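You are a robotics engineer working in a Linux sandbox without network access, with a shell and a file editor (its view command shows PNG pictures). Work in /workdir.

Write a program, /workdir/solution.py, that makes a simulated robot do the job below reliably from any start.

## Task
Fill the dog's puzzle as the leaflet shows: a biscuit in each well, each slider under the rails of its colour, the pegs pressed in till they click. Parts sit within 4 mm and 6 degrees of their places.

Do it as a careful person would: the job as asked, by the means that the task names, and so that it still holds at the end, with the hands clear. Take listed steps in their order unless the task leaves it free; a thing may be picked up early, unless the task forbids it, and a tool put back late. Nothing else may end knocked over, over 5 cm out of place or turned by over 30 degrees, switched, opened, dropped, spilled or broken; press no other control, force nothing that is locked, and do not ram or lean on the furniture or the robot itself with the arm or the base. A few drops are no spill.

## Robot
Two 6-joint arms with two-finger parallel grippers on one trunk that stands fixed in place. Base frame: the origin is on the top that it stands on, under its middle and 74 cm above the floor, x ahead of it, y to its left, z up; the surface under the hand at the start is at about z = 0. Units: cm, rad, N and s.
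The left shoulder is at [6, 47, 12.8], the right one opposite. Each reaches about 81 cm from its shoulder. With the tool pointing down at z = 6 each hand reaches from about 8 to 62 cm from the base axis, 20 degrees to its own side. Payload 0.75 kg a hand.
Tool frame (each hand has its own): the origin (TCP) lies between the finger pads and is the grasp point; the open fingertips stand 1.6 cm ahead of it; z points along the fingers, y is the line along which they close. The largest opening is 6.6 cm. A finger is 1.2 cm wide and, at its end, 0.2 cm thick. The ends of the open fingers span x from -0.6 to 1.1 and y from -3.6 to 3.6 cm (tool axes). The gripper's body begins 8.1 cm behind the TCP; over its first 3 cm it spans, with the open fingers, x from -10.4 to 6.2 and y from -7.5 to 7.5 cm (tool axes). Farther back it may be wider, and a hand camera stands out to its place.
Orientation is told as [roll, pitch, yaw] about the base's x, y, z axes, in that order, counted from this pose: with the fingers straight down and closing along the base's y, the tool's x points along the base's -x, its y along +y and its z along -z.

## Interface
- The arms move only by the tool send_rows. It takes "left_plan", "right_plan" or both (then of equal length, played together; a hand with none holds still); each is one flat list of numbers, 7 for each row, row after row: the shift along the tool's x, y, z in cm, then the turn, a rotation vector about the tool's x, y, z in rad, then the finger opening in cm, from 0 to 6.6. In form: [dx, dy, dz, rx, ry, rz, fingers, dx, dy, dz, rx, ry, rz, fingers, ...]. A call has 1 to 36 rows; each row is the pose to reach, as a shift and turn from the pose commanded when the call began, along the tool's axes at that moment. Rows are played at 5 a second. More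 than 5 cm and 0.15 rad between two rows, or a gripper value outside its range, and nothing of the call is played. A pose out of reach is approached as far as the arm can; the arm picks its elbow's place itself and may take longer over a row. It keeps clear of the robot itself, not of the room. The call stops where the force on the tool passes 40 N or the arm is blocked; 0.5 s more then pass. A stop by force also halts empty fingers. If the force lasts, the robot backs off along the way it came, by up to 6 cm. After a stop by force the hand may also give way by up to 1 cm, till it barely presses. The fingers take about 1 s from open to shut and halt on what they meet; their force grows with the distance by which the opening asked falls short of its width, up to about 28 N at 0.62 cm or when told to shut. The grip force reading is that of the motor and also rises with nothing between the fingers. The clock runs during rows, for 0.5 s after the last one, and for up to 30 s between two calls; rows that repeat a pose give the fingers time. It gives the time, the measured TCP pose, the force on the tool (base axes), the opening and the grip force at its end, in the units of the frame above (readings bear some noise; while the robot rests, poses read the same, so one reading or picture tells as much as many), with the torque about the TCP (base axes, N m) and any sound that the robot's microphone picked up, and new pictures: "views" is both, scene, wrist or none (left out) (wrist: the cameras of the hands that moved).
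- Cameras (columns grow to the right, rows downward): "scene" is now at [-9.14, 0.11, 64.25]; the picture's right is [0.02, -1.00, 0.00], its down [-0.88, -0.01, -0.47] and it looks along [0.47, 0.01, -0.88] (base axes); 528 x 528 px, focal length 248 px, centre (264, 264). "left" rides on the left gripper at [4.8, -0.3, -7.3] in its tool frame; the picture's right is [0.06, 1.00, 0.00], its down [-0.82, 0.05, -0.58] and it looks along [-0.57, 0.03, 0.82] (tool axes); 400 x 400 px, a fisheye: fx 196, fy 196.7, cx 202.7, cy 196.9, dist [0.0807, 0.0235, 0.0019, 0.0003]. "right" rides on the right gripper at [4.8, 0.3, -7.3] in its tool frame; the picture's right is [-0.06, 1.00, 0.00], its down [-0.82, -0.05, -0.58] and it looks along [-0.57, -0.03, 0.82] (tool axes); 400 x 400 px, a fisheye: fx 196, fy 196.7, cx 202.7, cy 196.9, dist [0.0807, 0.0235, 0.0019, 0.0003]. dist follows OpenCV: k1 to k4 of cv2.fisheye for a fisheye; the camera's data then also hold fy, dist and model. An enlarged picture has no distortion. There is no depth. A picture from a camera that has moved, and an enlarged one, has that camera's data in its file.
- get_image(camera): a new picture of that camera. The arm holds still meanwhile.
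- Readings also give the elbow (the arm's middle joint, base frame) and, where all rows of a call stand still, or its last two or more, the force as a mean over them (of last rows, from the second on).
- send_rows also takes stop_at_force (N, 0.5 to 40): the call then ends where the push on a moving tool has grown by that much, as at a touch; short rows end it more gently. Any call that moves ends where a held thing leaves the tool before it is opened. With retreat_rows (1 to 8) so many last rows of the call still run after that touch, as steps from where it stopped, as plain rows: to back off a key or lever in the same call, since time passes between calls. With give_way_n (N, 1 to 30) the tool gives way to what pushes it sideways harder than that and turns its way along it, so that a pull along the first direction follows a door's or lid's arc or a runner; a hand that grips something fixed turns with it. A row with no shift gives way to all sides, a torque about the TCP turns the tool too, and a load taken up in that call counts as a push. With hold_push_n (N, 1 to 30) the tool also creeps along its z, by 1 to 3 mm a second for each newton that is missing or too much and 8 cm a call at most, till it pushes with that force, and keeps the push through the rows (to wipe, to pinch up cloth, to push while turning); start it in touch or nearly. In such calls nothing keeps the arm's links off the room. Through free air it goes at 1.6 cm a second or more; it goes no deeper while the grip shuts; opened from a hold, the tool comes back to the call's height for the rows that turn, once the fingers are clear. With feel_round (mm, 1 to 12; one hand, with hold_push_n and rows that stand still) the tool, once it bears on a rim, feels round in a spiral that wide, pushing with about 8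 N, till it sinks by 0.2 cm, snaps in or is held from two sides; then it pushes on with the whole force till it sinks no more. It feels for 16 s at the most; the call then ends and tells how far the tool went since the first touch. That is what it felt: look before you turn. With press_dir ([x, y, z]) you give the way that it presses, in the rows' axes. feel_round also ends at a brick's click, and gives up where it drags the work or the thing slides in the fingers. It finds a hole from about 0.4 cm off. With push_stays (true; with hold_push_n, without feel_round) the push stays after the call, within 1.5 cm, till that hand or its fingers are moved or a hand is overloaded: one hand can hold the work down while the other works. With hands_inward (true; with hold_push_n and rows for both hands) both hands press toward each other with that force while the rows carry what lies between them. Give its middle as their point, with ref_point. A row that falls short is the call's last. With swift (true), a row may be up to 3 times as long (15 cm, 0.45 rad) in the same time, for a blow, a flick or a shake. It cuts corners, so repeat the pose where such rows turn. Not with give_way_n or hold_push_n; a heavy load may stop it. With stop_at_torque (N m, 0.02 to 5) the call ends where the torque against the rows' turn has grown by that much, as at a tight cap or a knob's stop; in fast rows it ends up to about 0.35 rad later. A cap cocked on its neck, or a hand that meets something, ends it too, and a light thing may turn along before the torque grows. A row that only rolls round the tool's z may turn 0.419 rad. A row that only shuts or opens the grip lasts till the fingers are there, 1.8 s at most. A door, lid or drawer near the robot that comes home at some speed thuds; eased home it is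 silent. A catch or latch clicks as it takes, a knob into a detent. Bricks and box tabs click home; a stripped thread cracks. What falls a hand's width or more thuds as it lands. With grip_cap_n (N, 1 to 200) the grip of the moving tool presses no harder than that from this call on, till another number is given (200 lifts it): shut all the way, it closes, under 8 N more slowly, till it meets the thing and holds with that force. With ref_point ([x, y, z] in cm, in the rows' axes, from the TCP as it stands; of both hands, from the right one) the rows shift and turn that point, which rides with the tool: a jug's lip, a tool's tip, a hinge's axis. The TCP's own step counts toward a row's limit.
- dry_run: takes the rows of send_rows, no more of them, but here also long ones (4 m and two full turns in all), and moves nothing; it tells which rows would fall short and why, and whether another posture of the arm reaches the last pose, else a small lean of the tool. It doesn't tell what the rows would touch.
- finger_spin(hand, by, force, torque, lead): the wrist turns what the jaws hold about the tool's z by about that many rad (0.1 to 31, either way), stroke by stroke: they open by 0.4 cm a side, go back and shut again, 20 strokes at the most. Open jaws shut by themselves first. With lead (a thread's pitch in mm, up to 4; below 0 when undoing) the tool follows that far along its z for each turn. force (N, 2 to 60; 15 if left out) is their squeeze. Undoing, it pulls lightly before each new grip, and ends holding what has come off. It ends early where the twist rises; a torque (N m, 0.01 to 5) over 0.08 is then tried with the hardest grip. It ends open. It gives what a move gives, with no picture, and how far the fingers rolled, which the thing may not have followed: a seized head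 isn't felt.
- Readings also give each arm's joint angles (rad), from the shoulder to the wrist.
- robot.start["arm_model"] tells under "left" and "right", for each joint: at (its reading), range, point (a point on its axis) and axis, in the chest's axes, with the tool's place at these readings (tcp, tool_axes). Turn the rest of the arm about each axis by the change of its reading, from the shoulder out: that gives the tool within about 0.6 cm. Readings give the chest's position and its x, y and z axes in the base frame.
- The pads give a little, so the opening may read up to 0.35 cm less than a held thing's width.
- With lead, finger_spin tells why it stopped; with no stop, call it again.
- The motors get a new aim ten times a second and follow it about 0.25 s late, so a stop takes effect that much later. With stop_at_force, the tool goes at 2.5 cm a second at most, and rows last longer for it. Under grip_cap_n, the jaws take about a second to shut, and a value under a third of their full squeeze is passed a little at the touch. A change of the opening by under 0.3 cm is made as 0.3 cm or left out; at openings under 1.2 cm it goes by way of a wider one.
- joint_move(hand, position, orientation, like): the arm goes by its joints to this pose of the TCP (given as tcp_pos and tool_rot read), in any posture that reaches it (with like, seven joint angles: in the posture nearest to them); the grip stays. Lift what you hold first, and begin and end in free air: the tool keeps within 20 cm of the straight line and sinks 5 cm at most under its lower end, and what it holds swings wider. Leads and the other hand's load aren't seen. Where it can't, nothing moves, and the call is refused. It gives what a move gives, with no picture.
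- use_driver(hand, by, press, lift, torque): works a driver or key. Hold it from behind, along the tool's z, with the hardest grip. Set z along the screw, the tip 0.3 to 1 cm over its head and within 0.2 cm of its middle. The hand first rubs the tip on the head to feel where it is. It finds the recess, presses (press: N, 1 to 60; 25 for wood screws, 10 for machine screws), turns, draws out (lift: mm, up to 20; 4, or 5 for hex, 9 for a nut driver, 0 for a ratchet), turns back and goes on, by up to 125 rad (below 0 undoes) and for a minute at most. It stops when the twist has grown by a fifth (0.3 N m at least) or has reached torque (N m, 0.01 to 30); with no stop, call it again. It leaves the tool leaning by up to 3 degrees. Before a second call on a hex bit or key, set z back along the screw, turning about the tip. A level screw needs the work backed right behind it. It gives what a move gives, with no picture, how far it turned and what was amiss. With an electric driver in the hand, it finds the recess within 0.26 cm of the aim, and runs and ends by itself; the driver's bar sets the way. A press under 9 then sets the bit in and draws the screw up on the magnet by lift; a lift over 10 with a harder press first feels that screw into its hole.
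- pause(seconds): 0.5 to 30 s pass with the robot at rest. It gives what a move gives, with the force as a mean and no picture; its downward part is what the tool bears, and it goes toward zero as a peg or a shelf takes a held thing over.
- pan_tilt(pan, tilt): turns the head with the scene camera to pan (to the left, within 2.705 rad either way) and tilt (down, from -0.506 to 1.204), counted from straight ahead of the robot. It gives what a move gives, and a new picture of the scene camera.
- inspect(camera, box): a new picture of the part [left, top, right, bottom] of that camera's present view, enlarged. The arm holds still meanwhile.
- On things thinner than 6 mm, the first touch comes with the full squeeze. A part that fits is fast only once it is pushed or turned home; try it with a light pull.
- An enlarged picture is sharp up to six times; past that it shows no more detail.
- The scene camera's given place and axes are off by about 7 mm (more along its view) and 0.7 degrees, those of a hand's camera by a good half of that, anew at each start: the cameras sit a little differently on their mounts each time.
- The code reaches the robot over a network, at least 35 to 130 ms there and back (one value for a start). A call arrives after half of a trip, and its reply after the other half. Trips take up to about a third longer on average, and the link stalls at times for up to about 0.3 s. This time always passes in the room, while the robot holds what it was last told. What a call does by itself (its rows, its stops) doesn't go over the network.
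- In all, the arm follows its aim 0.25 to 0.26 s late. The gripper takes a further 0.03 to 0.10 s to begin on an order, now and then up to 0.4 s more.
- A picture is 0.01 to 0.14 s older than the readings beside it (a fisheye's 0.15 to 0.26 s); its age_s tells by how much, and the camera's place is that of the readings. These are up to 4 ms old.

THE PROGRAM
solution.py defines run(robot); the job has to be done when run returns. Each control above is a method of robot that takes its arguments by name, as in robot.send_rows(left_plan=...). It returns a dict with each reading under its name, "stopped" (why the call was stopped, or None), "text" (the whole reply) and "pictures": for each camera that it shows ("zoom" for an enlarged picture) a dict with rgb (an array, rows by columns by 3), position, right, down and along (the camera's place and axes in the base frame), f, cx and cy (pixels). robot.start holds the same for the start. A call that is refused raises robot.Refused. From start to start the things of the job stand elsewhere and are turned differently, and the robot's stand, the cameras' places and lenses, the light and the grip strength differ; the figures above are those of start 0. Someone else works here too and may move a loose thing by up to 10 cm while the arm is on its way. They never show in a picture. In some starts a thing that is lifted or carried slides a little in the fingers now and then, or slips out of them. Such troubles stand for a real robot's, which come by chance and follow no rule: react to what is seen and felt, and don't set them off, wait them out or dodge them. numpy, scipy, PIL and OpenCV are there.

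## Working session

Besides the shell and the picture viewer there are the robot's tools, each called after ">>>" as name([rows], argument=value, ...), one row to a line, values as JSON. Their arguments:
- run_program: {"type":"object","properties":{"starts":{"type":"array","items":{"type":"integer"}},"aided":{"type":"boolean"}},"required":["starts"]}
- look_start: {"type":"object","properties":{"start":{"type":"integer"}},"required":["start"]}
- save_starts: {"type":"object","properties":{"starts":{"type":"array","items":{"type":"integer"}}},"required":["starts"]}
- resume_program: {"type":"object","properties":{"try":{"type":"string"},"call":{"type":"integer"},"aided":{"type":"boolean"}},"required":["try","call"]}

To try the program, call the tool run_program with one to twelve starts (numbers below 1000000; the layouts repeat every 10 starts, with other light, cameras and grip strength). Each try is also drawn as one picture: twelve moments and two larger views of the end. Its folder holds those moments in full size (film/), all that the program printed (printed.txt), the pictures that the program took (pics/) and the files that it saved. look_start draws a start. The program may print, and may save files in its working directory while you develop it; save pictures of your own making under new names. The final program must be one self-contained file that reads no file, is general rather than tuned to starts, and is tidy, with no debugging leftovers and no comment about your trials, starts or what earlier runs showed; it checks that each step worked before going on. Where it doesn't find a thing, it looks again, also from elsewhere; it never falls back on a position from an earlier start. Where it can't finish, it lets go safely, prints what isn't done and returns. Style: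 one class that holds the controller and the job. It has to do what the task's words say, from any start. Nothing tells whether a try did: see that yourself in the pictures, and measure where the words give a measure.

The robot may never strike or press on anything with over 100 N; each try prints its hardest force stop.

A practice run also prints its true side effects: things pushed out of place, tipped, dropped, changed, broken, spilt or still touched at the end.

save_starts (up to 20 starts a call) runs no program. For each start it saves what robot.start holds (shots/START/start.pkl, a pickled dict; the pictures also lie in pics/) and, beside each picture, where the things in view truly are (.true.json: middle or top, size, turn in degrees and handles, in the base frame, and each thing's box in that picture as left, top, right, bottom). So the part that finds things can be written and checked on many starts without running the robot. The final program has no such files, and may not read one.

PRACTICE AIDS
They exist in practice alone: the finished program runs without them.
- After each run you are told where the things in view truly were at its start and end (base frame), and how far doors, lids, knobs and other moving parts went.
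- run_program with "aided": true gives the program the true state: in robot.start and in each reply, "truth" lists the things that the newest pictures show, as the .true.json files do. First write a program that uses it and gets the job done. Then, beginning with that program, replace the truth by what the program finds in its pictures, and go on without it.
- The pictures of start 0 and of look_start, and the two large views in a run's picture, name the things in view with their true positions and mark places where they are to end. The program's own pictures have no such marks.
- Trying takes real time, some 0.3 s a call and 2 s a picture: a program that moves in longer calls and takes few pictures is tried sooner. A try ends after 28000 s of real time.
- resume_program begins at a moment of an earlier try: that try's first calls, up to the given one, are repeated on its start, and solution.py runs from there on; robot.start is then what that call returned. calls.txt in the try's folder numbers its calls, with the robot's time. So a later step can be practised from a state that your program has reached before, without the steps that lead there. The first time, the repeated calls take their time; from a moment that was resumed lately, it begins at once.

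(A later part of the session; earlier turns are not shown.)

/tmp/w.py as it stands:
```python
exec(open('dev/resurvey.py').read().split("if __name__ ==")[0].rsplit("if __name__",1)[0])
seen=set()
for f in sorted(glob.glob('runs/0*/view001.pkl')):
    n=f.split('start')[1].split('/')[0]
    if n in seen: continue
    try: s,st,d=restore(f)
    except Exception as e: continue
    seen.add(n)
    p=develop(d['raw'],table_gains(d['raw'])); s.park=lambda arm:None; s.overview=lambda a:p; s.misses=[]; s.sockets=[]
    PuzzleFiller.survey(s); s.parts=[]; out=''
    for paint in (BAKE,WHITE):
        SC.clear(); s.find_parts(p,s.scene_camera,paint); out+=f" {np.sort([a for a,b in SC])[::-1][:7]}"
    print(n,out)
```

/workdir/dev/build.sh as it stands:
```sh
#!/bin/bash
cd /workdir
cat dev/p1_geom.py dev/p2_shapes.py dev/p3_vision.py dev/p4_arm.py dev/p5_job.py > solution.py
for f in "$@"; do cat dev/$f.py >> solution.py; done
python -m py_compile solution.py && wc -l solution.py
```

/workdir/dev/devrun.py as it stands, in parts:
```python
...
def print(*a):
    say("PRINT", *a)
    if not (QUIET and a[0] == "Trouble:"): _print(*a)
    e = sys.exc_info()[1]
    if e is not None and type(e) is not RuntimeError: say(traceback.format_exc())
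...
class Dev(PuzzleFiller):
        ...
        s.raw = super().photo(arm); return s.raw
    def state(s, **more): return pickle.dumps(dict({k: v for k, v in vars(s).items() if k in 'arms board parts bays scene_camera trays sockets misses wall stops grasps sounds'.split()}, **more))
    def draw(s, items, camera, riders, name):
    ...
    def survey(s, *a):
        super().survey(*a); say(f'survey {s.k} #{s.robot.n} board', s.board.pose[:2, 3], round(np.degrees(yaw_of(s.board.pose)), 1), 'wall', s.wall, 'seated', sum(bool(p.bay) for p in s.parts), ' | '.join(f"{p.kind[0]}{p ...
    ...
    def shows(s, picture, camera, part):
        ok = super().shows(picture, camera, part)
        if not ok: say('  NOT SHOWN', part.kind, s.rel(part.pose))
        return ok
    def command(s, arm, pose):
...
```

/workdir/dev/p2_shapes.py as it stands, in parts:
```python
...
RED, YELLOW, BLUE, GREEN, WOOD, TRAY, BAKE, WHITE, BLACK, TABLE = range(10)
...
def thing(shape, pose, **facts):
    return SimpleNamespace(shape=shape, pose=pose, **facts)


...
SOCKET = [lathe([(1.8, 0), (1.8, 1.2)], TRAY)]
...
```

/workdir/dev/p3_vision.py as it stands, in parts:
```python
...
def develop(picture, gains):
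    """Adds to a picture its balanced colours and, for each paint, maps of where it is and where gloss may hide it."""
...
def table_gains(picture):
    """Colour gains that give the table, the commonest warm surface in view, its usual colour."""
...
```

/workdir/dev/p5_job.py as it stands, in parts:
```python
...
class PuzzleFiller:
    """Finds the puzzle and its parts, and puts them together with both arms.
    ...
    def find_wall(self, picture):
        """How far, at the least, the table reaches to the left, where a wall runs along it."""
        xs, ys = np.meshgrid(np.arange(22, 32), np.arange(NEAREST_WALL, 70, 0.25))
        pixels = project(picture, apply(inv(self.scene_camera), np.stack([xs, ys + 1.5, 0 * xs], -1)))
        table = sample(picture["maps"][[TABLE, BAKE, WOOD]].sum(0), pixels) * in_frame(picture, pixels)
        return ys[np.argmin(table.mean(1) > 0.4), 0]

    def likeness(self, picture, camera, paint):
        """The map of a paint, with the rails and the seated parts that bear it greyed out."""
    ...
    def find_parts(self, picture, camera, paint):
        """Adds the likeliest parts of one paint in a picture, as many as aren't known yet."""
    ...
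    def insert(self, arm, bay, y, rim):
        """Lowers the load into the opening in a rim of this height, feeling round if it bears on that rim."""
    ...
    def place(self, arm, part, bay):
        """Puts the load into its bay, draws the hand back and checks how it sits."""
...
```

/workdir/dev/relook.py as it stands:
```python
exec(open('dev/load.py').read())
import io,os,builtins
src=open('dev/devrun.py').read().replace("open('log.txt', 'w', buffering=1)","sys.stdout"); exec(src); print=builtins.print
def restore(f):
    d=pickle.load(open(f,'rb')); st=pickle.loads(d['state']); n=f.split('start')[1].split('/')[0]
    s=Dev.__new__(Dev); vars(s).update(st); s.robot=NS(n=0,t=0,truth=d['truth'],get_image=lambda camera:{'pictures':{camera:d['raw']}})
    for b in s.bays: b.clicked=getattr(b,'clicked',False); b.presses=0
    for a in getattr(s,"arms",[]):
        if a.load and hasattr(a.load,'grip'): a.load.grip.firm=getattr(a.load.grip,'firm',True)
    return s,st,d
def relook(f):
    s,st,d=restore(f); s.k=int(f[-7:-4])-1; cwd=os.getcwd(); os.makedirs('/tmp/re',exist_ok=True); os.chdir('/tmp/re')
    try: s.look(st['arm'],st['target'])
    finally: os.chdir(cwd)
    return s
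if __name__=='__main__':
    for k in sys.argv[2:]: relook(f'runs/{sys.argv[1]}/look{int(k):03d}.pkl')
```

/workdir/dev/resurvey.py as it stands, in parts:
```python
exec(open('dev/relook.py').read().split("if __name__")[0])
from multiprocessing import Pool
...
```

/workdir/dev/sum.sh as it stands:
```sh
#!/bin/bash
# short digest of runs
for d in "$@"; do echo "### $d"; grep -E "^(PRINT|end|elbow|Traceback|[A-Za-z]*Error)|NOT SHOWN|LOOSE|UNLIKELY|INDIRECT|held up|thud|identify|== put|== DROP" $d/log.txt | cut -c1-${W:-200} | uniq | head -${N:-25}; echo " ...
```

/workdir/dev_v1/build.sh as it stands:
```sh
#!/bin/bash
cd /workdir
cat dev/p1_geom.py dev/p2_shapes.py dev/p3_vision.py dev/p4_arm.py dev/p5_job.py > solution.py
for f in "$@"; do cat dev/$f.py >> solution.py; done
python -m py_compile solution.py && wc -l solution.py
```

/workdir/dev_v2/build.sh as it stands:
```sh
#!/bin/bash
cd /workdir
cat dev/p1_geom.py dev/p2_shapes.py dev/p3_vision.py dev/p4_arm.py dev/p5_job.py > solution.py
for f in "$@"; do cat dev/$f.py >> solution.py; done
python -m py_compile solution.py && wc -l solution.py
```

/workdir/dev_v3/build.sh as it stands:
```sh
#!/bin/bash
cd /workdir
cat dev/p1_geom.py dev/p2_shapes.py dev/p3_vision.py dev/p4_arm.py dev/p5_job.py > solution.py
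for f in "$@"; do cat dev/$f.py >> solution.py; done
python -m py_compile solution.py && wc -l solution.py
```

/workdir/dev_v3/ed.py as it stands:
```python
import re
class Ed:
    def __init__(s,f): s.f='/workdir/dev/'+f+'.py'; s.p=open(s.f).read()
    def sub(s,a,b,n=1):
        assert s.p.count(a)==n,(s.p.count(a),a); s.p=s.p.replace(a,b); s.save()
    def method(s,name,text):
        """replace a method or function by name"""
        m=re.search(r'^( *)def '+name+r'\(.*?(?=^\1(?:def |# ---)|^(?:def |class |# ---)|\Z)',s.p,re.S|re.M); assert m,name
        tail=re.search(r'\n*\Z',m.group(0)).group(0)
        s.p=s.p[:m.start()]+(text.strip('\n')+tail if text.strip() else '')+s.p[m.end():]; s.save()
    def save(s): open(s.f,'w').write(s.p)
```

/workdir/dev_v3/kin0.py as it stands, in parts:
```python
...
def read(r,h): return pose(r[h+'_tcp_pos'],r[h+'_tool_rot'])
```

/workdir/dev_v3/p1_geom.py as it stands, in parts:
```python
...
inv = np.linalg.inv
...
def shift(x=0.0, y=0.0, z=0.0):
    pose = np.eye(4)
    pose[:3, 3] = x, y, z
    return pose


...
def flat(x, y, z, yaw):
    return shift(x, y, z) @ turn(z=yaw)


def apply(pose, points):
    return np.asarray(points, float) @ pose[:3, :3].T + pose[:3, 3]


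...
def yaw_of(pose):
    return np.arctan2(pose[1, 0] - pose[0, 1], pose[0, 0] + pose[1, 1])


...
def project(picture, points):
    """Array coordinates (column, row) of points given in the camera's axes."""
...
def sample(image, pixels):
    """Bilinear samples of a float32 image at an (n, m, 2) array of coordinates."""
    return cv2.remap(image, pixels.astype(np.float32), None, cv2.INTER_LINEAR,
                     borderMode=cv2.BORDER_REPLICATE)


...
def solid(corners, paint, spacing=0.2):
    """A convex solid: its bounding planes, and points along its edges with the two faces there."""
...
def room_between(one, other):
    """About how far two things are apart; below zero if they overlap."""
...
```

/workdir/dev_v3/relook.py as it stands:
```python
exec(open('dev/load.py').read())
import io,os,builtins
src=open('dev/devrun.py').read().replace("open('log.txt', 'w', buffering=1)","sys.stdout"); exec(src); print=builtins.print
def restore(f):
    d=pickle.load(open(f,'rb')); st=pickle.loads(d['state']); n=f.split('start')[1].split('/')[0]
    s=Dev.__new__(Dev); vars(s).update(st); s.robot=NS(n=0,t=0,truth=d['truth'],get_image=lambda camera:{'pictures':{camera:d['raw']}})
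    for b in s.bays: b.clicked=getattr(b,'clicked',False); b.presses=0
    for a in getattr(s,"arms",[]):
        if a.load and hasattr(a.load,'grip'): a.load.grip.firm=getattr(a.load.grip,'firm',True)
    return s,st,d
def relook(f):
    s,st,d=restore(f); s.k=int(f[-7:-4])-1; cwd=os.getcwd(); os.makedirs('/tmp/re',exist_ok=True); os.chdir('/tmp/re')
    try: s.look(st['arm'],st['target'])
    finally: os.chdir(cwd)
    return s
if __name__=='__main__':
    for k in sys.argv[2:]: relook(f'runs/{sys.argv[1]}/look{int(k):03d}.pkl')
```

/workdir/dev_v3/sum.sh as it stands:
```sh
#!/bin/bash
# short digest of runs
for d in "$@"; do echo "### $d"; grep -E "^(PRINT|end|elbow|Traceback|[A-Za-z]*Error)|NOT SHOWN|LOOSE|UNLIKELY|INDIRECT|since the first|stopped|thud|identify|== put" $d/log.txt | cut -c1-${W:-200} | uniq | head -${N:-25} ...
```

```bash
cd /workdir; sed -i 's/s.misses=\[\]; s.sockets=\[\]/s.misses=[]; s.sockets=[]; s.arms=[]/' /tmp/w.py; python /tmp/w.py
```

```text
  NOT SHOWN biscuit [4.  3.6 0.7] yaw 0.0 lean [0. 0.]
  NOT SHOWN biscuit [-4.   3.6  0.7] yaw 0.0 lean [0. 0.]
  NOT SHOWN biscuit [ 4.  -3.6  0.7] yaw 0.0 lean [0. 0.]
  NOT SHOWN biscuit [-4.  -3.6  0.7] yaw 0.0 lean [0. 0.]
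0  [0.49 0.48 0.47 0.46] [0.78 0.77 0.71 0.65 0.37 0.32 0.19]
  NOT SHOWN biscuit [4.  3.6 0.7] yaw 0.0 lean [0. 0.]
  NOT SHOWN biscuit [-4.   3.6  0.7] yaw 0.0 lean [0. 0.]
  NOT SHOWN biscuit [ 4.  -3.6  0.7] yaw 0.0 lean [0. 0.]
  NOT SHOWN biscuit [-4.  -3.6  0.7] yaw 0.0 lean [0. 0.]
9  [0.53 0.52 0.52 0.52] [0.75 0.75 0.72 0.7  0.35 0.27 0.19]
  NOT SHOWN biscuit [4.  3.6 0.7] yaw 0.0 lean [0. 0.]
  NOT SHOWN biscuit [-4.   3.6  0.7] yaw 0.0 lean [0. 0.]
  NOT SHOWN biscuit [ 4.  -3.6  0.7] yaw 0.0 lean [0. 0.]
  NOT SHOWN biscuit [-4.  -3.6  0.7] yaw 0.0 lean [0. 0.]
14  [0.48 0.47 0.46 0.43 0.14 0.13 0.13] [0.76 0.73 0.72 0.68 0.48 0.38 0.38]
  NOT SHOWN biscuit [4.  3.6 0.7] yaw 0.0 lean [0. 0.]
  NOT SHOWN biscuit [-4.   3.6  0.7] yaw 0.0 lean [0. 0.]
  NOT SHOWN biscuit [ 4.  -3.6  0.7] yaw 0.0 lean [0. 0.]
  NOT SHOWN biscuit [-4.  -3.6  0.7] yaw 0.0 lean [0. 0.]
27  [0.39 0.37 0.37 0.37] [0.71 0.7  0.69 0.68 0.42 0.36 0.34]
  NOT SHOWN biscuit [4.  3.6 0.7] yaw 0.0 lean [0. 0.]
  NOT SHOWN biscuit [-4.   3.6  0.7] yaw 0.0 lean [0. 0.]
  NOT SHOWN biscuit [ 4.  -3.6  0.7] yaw 0.0 lean [0. 0.]
  NOT SHOWN biscuit [-4.  -3.6  0.7] yaw 0.0 lean [0. 0.]
3  [0.43 0.41 0.4  0.38] [0.76 0.76 0.71 0.68 0.42 0.38 0.34]
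  NOT SHOWN biscuit [4.  3.6 0.7] yaw 0.0 lean [0. 0.]
  NOT SHOWN biscuit [-4.   3.6  0.7] yaw 0.0 lean [0. 0.]
  NOT SHOWN biscuit [ 4.  -3.6  0.7] yaw 0.0 lean [0. 0.]
  NOT SHOWN biscuit [-4.  -3.6  0.7] yaw 0.0 lean [0. 0.]
12  [0.51 0.49 0.49 0.46] [0.76 0.75 0.73 0.7  0.44 0.32 0.19]
  NOT SHOWN biscuit [4.  3.6 0.7] yaw 0.0 lean [0. 0.]
  NOT SHOWN biscuit [-4.   3.6  0.7] yaw 0.0 lean [0. 0.]
  NOT SHOWN biscuit [ 4.  -3.6  0.7] yaw 0.0 lean [0. 0.]
  NOT SHOWN biscuit [-4.  -3.6  0.7] yaw 0.0 lean [0. 0.]
15  [0.52 0.51 0.51 0.5 ] [0.74 0.74 0.73 0.7  0.41 0.31 0.26]
  NOT SHOWN biscuit [4.  3.6 0.7] yaw 0.0 lean [0. 0.]
  NOT SHOWN biscuit [-4.   3.6  0.7] yaw 0.0 lean [0. 0.]
  NOT SHOWN biscuit [ 4.  -3.6  0.7] yaw 0.0 lean [0. 0.]
  NOT SHOWN biscuit [-4.  -3.6  0.7] yaw 0.0 lean [0. 0.]
26  [0.37 0.37 0.35 0.35] [0.75 0.74 0.73 0.67 0.32 0.27 0.25]
  NOT SHOWN biscuit [4.  3.6 0.7] yaw 0.0 lean [0. 0.]
  NOT SHOWN biscuit [-4.   3.6  0.7] yaw 0.0 lean [0. 0.]
  NOT SHOWN biscuit [ 4.  -3.6  0.7] yaw 0.0 lean [0. 0.]
  NOT SHOWN biscuit [-4.  -3.6  0.7] yaw 0.0 lean [0. 0.]
1  [0.45 0.44 0.42 0.42] [0.76 0.75 0.71 0.7  0.37 0.36 0.34]
  NOT SHOWN biscuit [4.  3.6 0.7] yaw 0.0 lean [0. 0.]
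  NOT SHOWN biscuit [-4.   3.6  0.7] yaw 0.0 lean [0. 0.]
  NOT SHOWN biscuit [ 4.  -3.6  0.7] yaw 0.0 lean [0. 0.]
  NOT SHOWN biscuit [-4.  -3.6  0.7] yaw 0.0 lean [0. 0.]
4  [0.47 0.46 0.44 0.43] [0.75 0.74 0.72 0.68 0.43 0.36 0.21]
  NOT SHOWN biscuit [4.  3.6 0.7] yaw 0.0 lean [0. 0.]
  NOT SHOWN biscuit [-4.   3.6  0.7] yaw 0.0 lean [0. 0.]
  NOT SHOWN biscuit [ 4.  -3.6  0.7] yaw 0.0 lean [0. 0.]
  NOT SHOWN biscuit [-4.  -3.6  0.7] yaw 0.0 lean [0. 0.]
8  [0.45 0.45 0.43 0.43] [0.77 0.75 0.75 0.71 0.37 0.34 0.2 ]
```

```bash
cd /workdir; cat > /tmp/e.py <<'E'
import sys; sys.path.insert(0,'/workdir/dev')
from ed import Ed
e=Ed('p5_job')
e.sub('''.mean() > 0.08
''','''.mean() > 0.12
''')
e=Ed('p3_vision')
e.sub('''np.maximum(picture["maps"][paints].sum(0) - 0.4 * picture["maps"][WOOD], 0)''','''np.clip(1.5 * picture["maps"][paints].sum(0) - 0.6 * picture["maps"][WOOD], 0, 1)''')
E
python /tmp/e.py; sed -i "s/        if not ok: say('  NOT SHOWN'/        if part.bay and not ok: say('  NOT SHOWN'/; s/^        return ok$/        if ok and not part.bay: say('  FALLEN in well', s.rel(part.pose))\n        return ok/" dev/devrun.py; sed -i 's/NOT SHOWN|/NOT SHOWN|FALLEN|/' dev/sum.sh
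cat > /tmp/w.py <<'E'
exec(open('dev/resurvey.py').read().split("if __name__ ==")[0].rsplit("if __name__",1)[0])
seen=set(); ims=[]
for f in sorted(glob.glob('runs/0*/view001.pkl')):
    n=f.split('start')[1].split('/')[0]
    if n in seen or n not in '14 27 3 12 4 15'.split(): continue
    try: s,st,d=restore(f)
    except Exception as e: continue
    seen.add(n)
    p=develop(d['raw'],table_gains(d['raw'])); s.park=lambda arm:None; s.overview=lambda a:p; s.misses=[]; s.sockets=[]; s.arms=[]
    PuzzleFiller.survey(s); s.parts=[]; out=''
    SC.clear(); s.find_parts(p,s.scene_camera,WHITE); im=p['rgb'].copy(); like=s.likeness(p,s.scene_camera,WHITE)
    for a,b in SC:
        if a>.25:
            u=project(p,apply(inv(s.scene_camera)@b,(0,0,2.6))).astype(int); cv2.circle(im,tuple(map(int,u)),8,(255,0,255),2); cv2.putText(im,f'{a:.2f}',tuple(map(int,u+8)),0,.5,(255,0,255),2)
    ims.append(np.hstack([im[:,900:],np.repeat(np.uint8(255*like[:,900:,None]),3,2)])[::2,::2])
    print(n,[ (t['name'],t['centre'],t.get('size'),t.get('yaw')) for t in d['truth'] if 'leaf' in t['name'] or 'card' in t['name'] or 'instr' in t['name']])
cv2.imwrite('/tmp/m.png',np.vstack([np.hstack(ims[k:k+2]) for k in (0,2,4)])[...,::-1])
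E
python /tmp/w.py
```

```text
14 [('leaflet', [52.9, -39.1, 13.3], [42.0, 19.3, 26.5], -97.0)]
27 [('leaflet', [51.4, -39.6, 13.3], [42.0, 19.3, 26.5], -93.0)]
3 [('leaflet', [45.2, -37.5, 13.3], [42.0, 19.3, 26.5], -90.0)]
12 [('leaflet', [52.8, -39.2, 13.3], [42.0, 19.3, 26.5], -88.0)]
15 [('leaflet', [55.4, -39.1, 13.3], [42.0, 19.3, 26.5], -87.0)]
4 [('leaflet', [52.9, -39.1, 13.3], [42.0, 19.3, 26.5], -97.0)]
```

View /tmp/m.png

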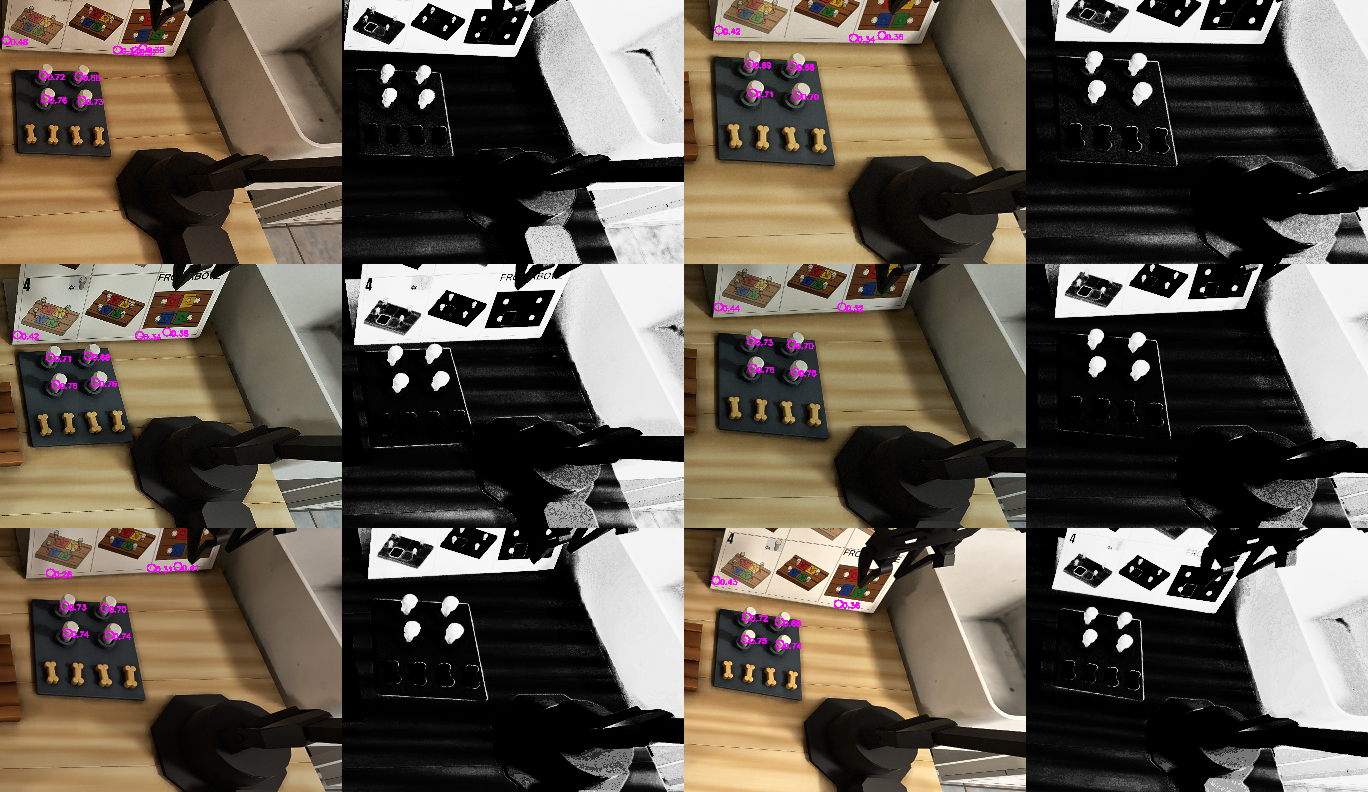

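```bash
cd /workdir; cat > /tmp/e.py <<'E'
import sys; sys.path.insert(0,'/workdir/dev')
from ed import Ed
e=Ed('p2_shapes')
e.sub('''HAND_BODY = ''','''LEAFLET = [solid([(x, y, z) for x, z in ((0, 0), (9.6, 26.5), (19.3, 0)) for y in (-21, 21)], WHITE, 2)]
HAND_BODY = ''')
e=Ed('p5_job')
e.sub('''        self.parts, self.trays, self.sockets, self.misses, self.grasps, self.sounds = [], [], [], [], [], []
''','''        self.parts, self.trays, self.sockets, self.leaflets = [], [], [], []
        self.misses, self.grasps, self.sounds = [], [], []
''')
e.sub('''        """Whether the arm takes a pose with a well bent elbow, and with room to spare at the wall and the joints' ends."""
''','''        """Whether the arm takes a pose with a well bent elbow, and well off the wall, the leaflet and its joints' ends."""
''')
e.sub('''        return angles[2] > 0.85 and spare > 0.15 and leftmost < self.wall - 1
''','''        clear = all(room_between(thing([HAND_BODY], pose), leaflet) > 0.3 for leaflet in self.leaflets)
        return angles[2] > 0.85 and spare > 0.15 and leftmost < self.wall - 1 and clear
''')
e.sub('''    def likeness(self''','''    def find_leaflets(self, picture):
        """The standing leaflet, if the long white edge of its foot shows on the table."""
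        poses = np.array([flat(x, y, 0, yaw) for x in np.arange(25, 55, 0.5) for y in range(-44, 45, 2)
                          for yaw in np.radians(range(-15, 16, 2))])
        edge = np.array([(x, y, 0, 1) for x in (-0.7, 0.7) for y in range(-20, 21, 2)])
        pixels = project(picture, (inv(self.scene_camera) @ poses @ edge.T)[:, :3].transpose(0, 2, 1))
        white = np.concatenate([sample(picture["maps"][WHITE], batch) for batch in np.array_split(pixels, 4)])
        contrast = np.diff(white.reshape(len(poses), 2, -1).mean(2))[:, 0]
        return [thing(LEAFLET, poses[contrast.argmax()])] if contrast.max() > 0.45 else []

    def likeness(self''')
e.sub('''        return -6 < place[0] < 52 and abs(place[1]) < 52 and bare > 0.35 and shares[WHITE] < 0.35
''','''        clear = all(room_between(thing(SOCKET, shift(*place)), leaflet) > 0.6 for leaflet in self.leaflets)
        return -6 < place[0] < 52 and abs(place[1]) < 52 and bare > 0.35 and shares[WHITE] < 0.35 and clear
''')
e.sub('''        camera, self.wall = self.scene_camera, self.find_wall(picture)
''','''        camera, self.wall, self.leaflets = self.scene_camera, self.find_wall(picture), self.find_leaflets(picture)
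''')
E
python /tmp/e.py; sed -i "s/trays sockets misses/trays sockets leaflets misses/" dev/devrun.py; sed -i "s/^    for b in s.bays: b.clicked/    s.leaflets=getattr(s,'leaflets',[])\n    for b in s.bays: b.clicked/" dev/relook.py
cat > /tmp/w.py <<'E'
exec(open('dev/resurvey.py').read().split("if __name__ ==")[0].rsplit("if __name__",1)[0])
seen=set(); ims=[]
for f in sorted(glob.glob('runs/0*/view001.pkl')):
    n=f.split('start')[1].split('/')[0]
    if n in seen: continue
    try: s,st,d=restore(f)
    except Exception as e: continue
    seen.add(n)
    p=develop(d['raw'],table_gains(d['raw'])); s.park=lambda arm:None; s.overview=lambda a:p; s.misses=[]; s.sockets=[]; s.arms=[]
    PuzzleFiller.survey(s); s.parts=[]; out=''
    for paint in (BAKE,WHITE):
        SC.clear(); s.find_parts(p,s.scene_camera,paint); out+=f" {np.sort([a for a,b in SC])[::-1][:6]}"
    t0=time.time(); L=s.find_leaflets(p)
    print(n,out,[(apply(l.pose,(9.65,0,0))[:2],round(np.degrees(yaw_of(l.pose)))) for l in L],[ (t['centre'][:2],t['yaw']+90) for t in d['truth'] if 'leaf' in t['name']],round(time.time()-t0,2))
E
python /tmp/w.py
```

```text
0  [0.65 0.64 0.63 0.62] [0.78 0.77 0.71 0.65 0.19 0.18] [(array([ 49.65, -39.83]), 1)] [([49.4, -38.9], 1.0)] 0.45
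9  [0.67 0.67 0.66 0.66 0.16 0.13] [0.75 0.75 0.72 0.7  0.19 0.18] [(array([ 54.64, -42.51]), -3)] [([53.4, -42.6], -3.0)] 0.47
14  [0.61 0.6  0.59 0.59 0.2  0.19] [0.76 0.73 0.72 0.68 0.21 0.21] [(array([ 54.58, -39.18]), -7)] [([52.9, -39.1], -7.0)] 0.49
27  [0.58 0.56 0.55 0.55] [0.71 0.7  0.69 0.68 0.21 0.2 ] [(array([ 52.14, -40.51]), -3)] [([51.4, -39.6], -3.0)] 0.51
3  [0.6  0.58 0.58 0.57] [0.76 0.76 0.71 0.68 0.23 0.2 ] [(array([ 45.65, -37.83]), 1)] [([45.2, -37.5], 0.0)] 0.48
12  [0.66 0.64 0.64 0.63] [0.76 0.75 0.73 0.7  0.19 0.19] [(array([ 53.14, -39.49]), 3)] [([52.8, -39.2], 2.0)] 0.51
15  [0.67 0.66 0.65 0.65] [0.74 0.74 0.73 0.7  0.21 0.19] [(array([ 56.14, -41.49]), 3)] [([55.4, -39.1], 3.0)] 0.48
26  [0.55 0.55 0.52 0.52] [0.75 0.74 0.73 0.67 0.25 0.22] [(array([ 57.14, -39.49]), 3)] [([55.8, -39.5], 2.0)] 0.46
1  [0.63 0.63 0.61 0.6 ] [0.76 0.75 0.71 0.7  0.21 0.21] [(array([ 51.64, -38.51]), -3)] [([51.1, -39.6], -3.0)] 0.52
4  [0.62 0.61 0.59 0.58] [0.75 0.74 0.72 0.68 0.21 0.21] [(array([ 54.08, -39.18]), -7)] [([52.9, -39.1], -7.0)] 0.44
8  [0.64 0.63 0.63 0.61 0.61] [0.77 0.75 0.75 0.71 0.2  0.19] [(array([ 53.61, -37.16]), 5)] [([51.8, -37.9], 6.0)] 0.48
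```

```bash
cd /workdir; dev/build.sh devrun; df -h /workdir | tail -1; du -sh runs
```

```text
1562 solution.py
/dev/vda        252G  5.2G   76G   7% /
3.4G	runs
```

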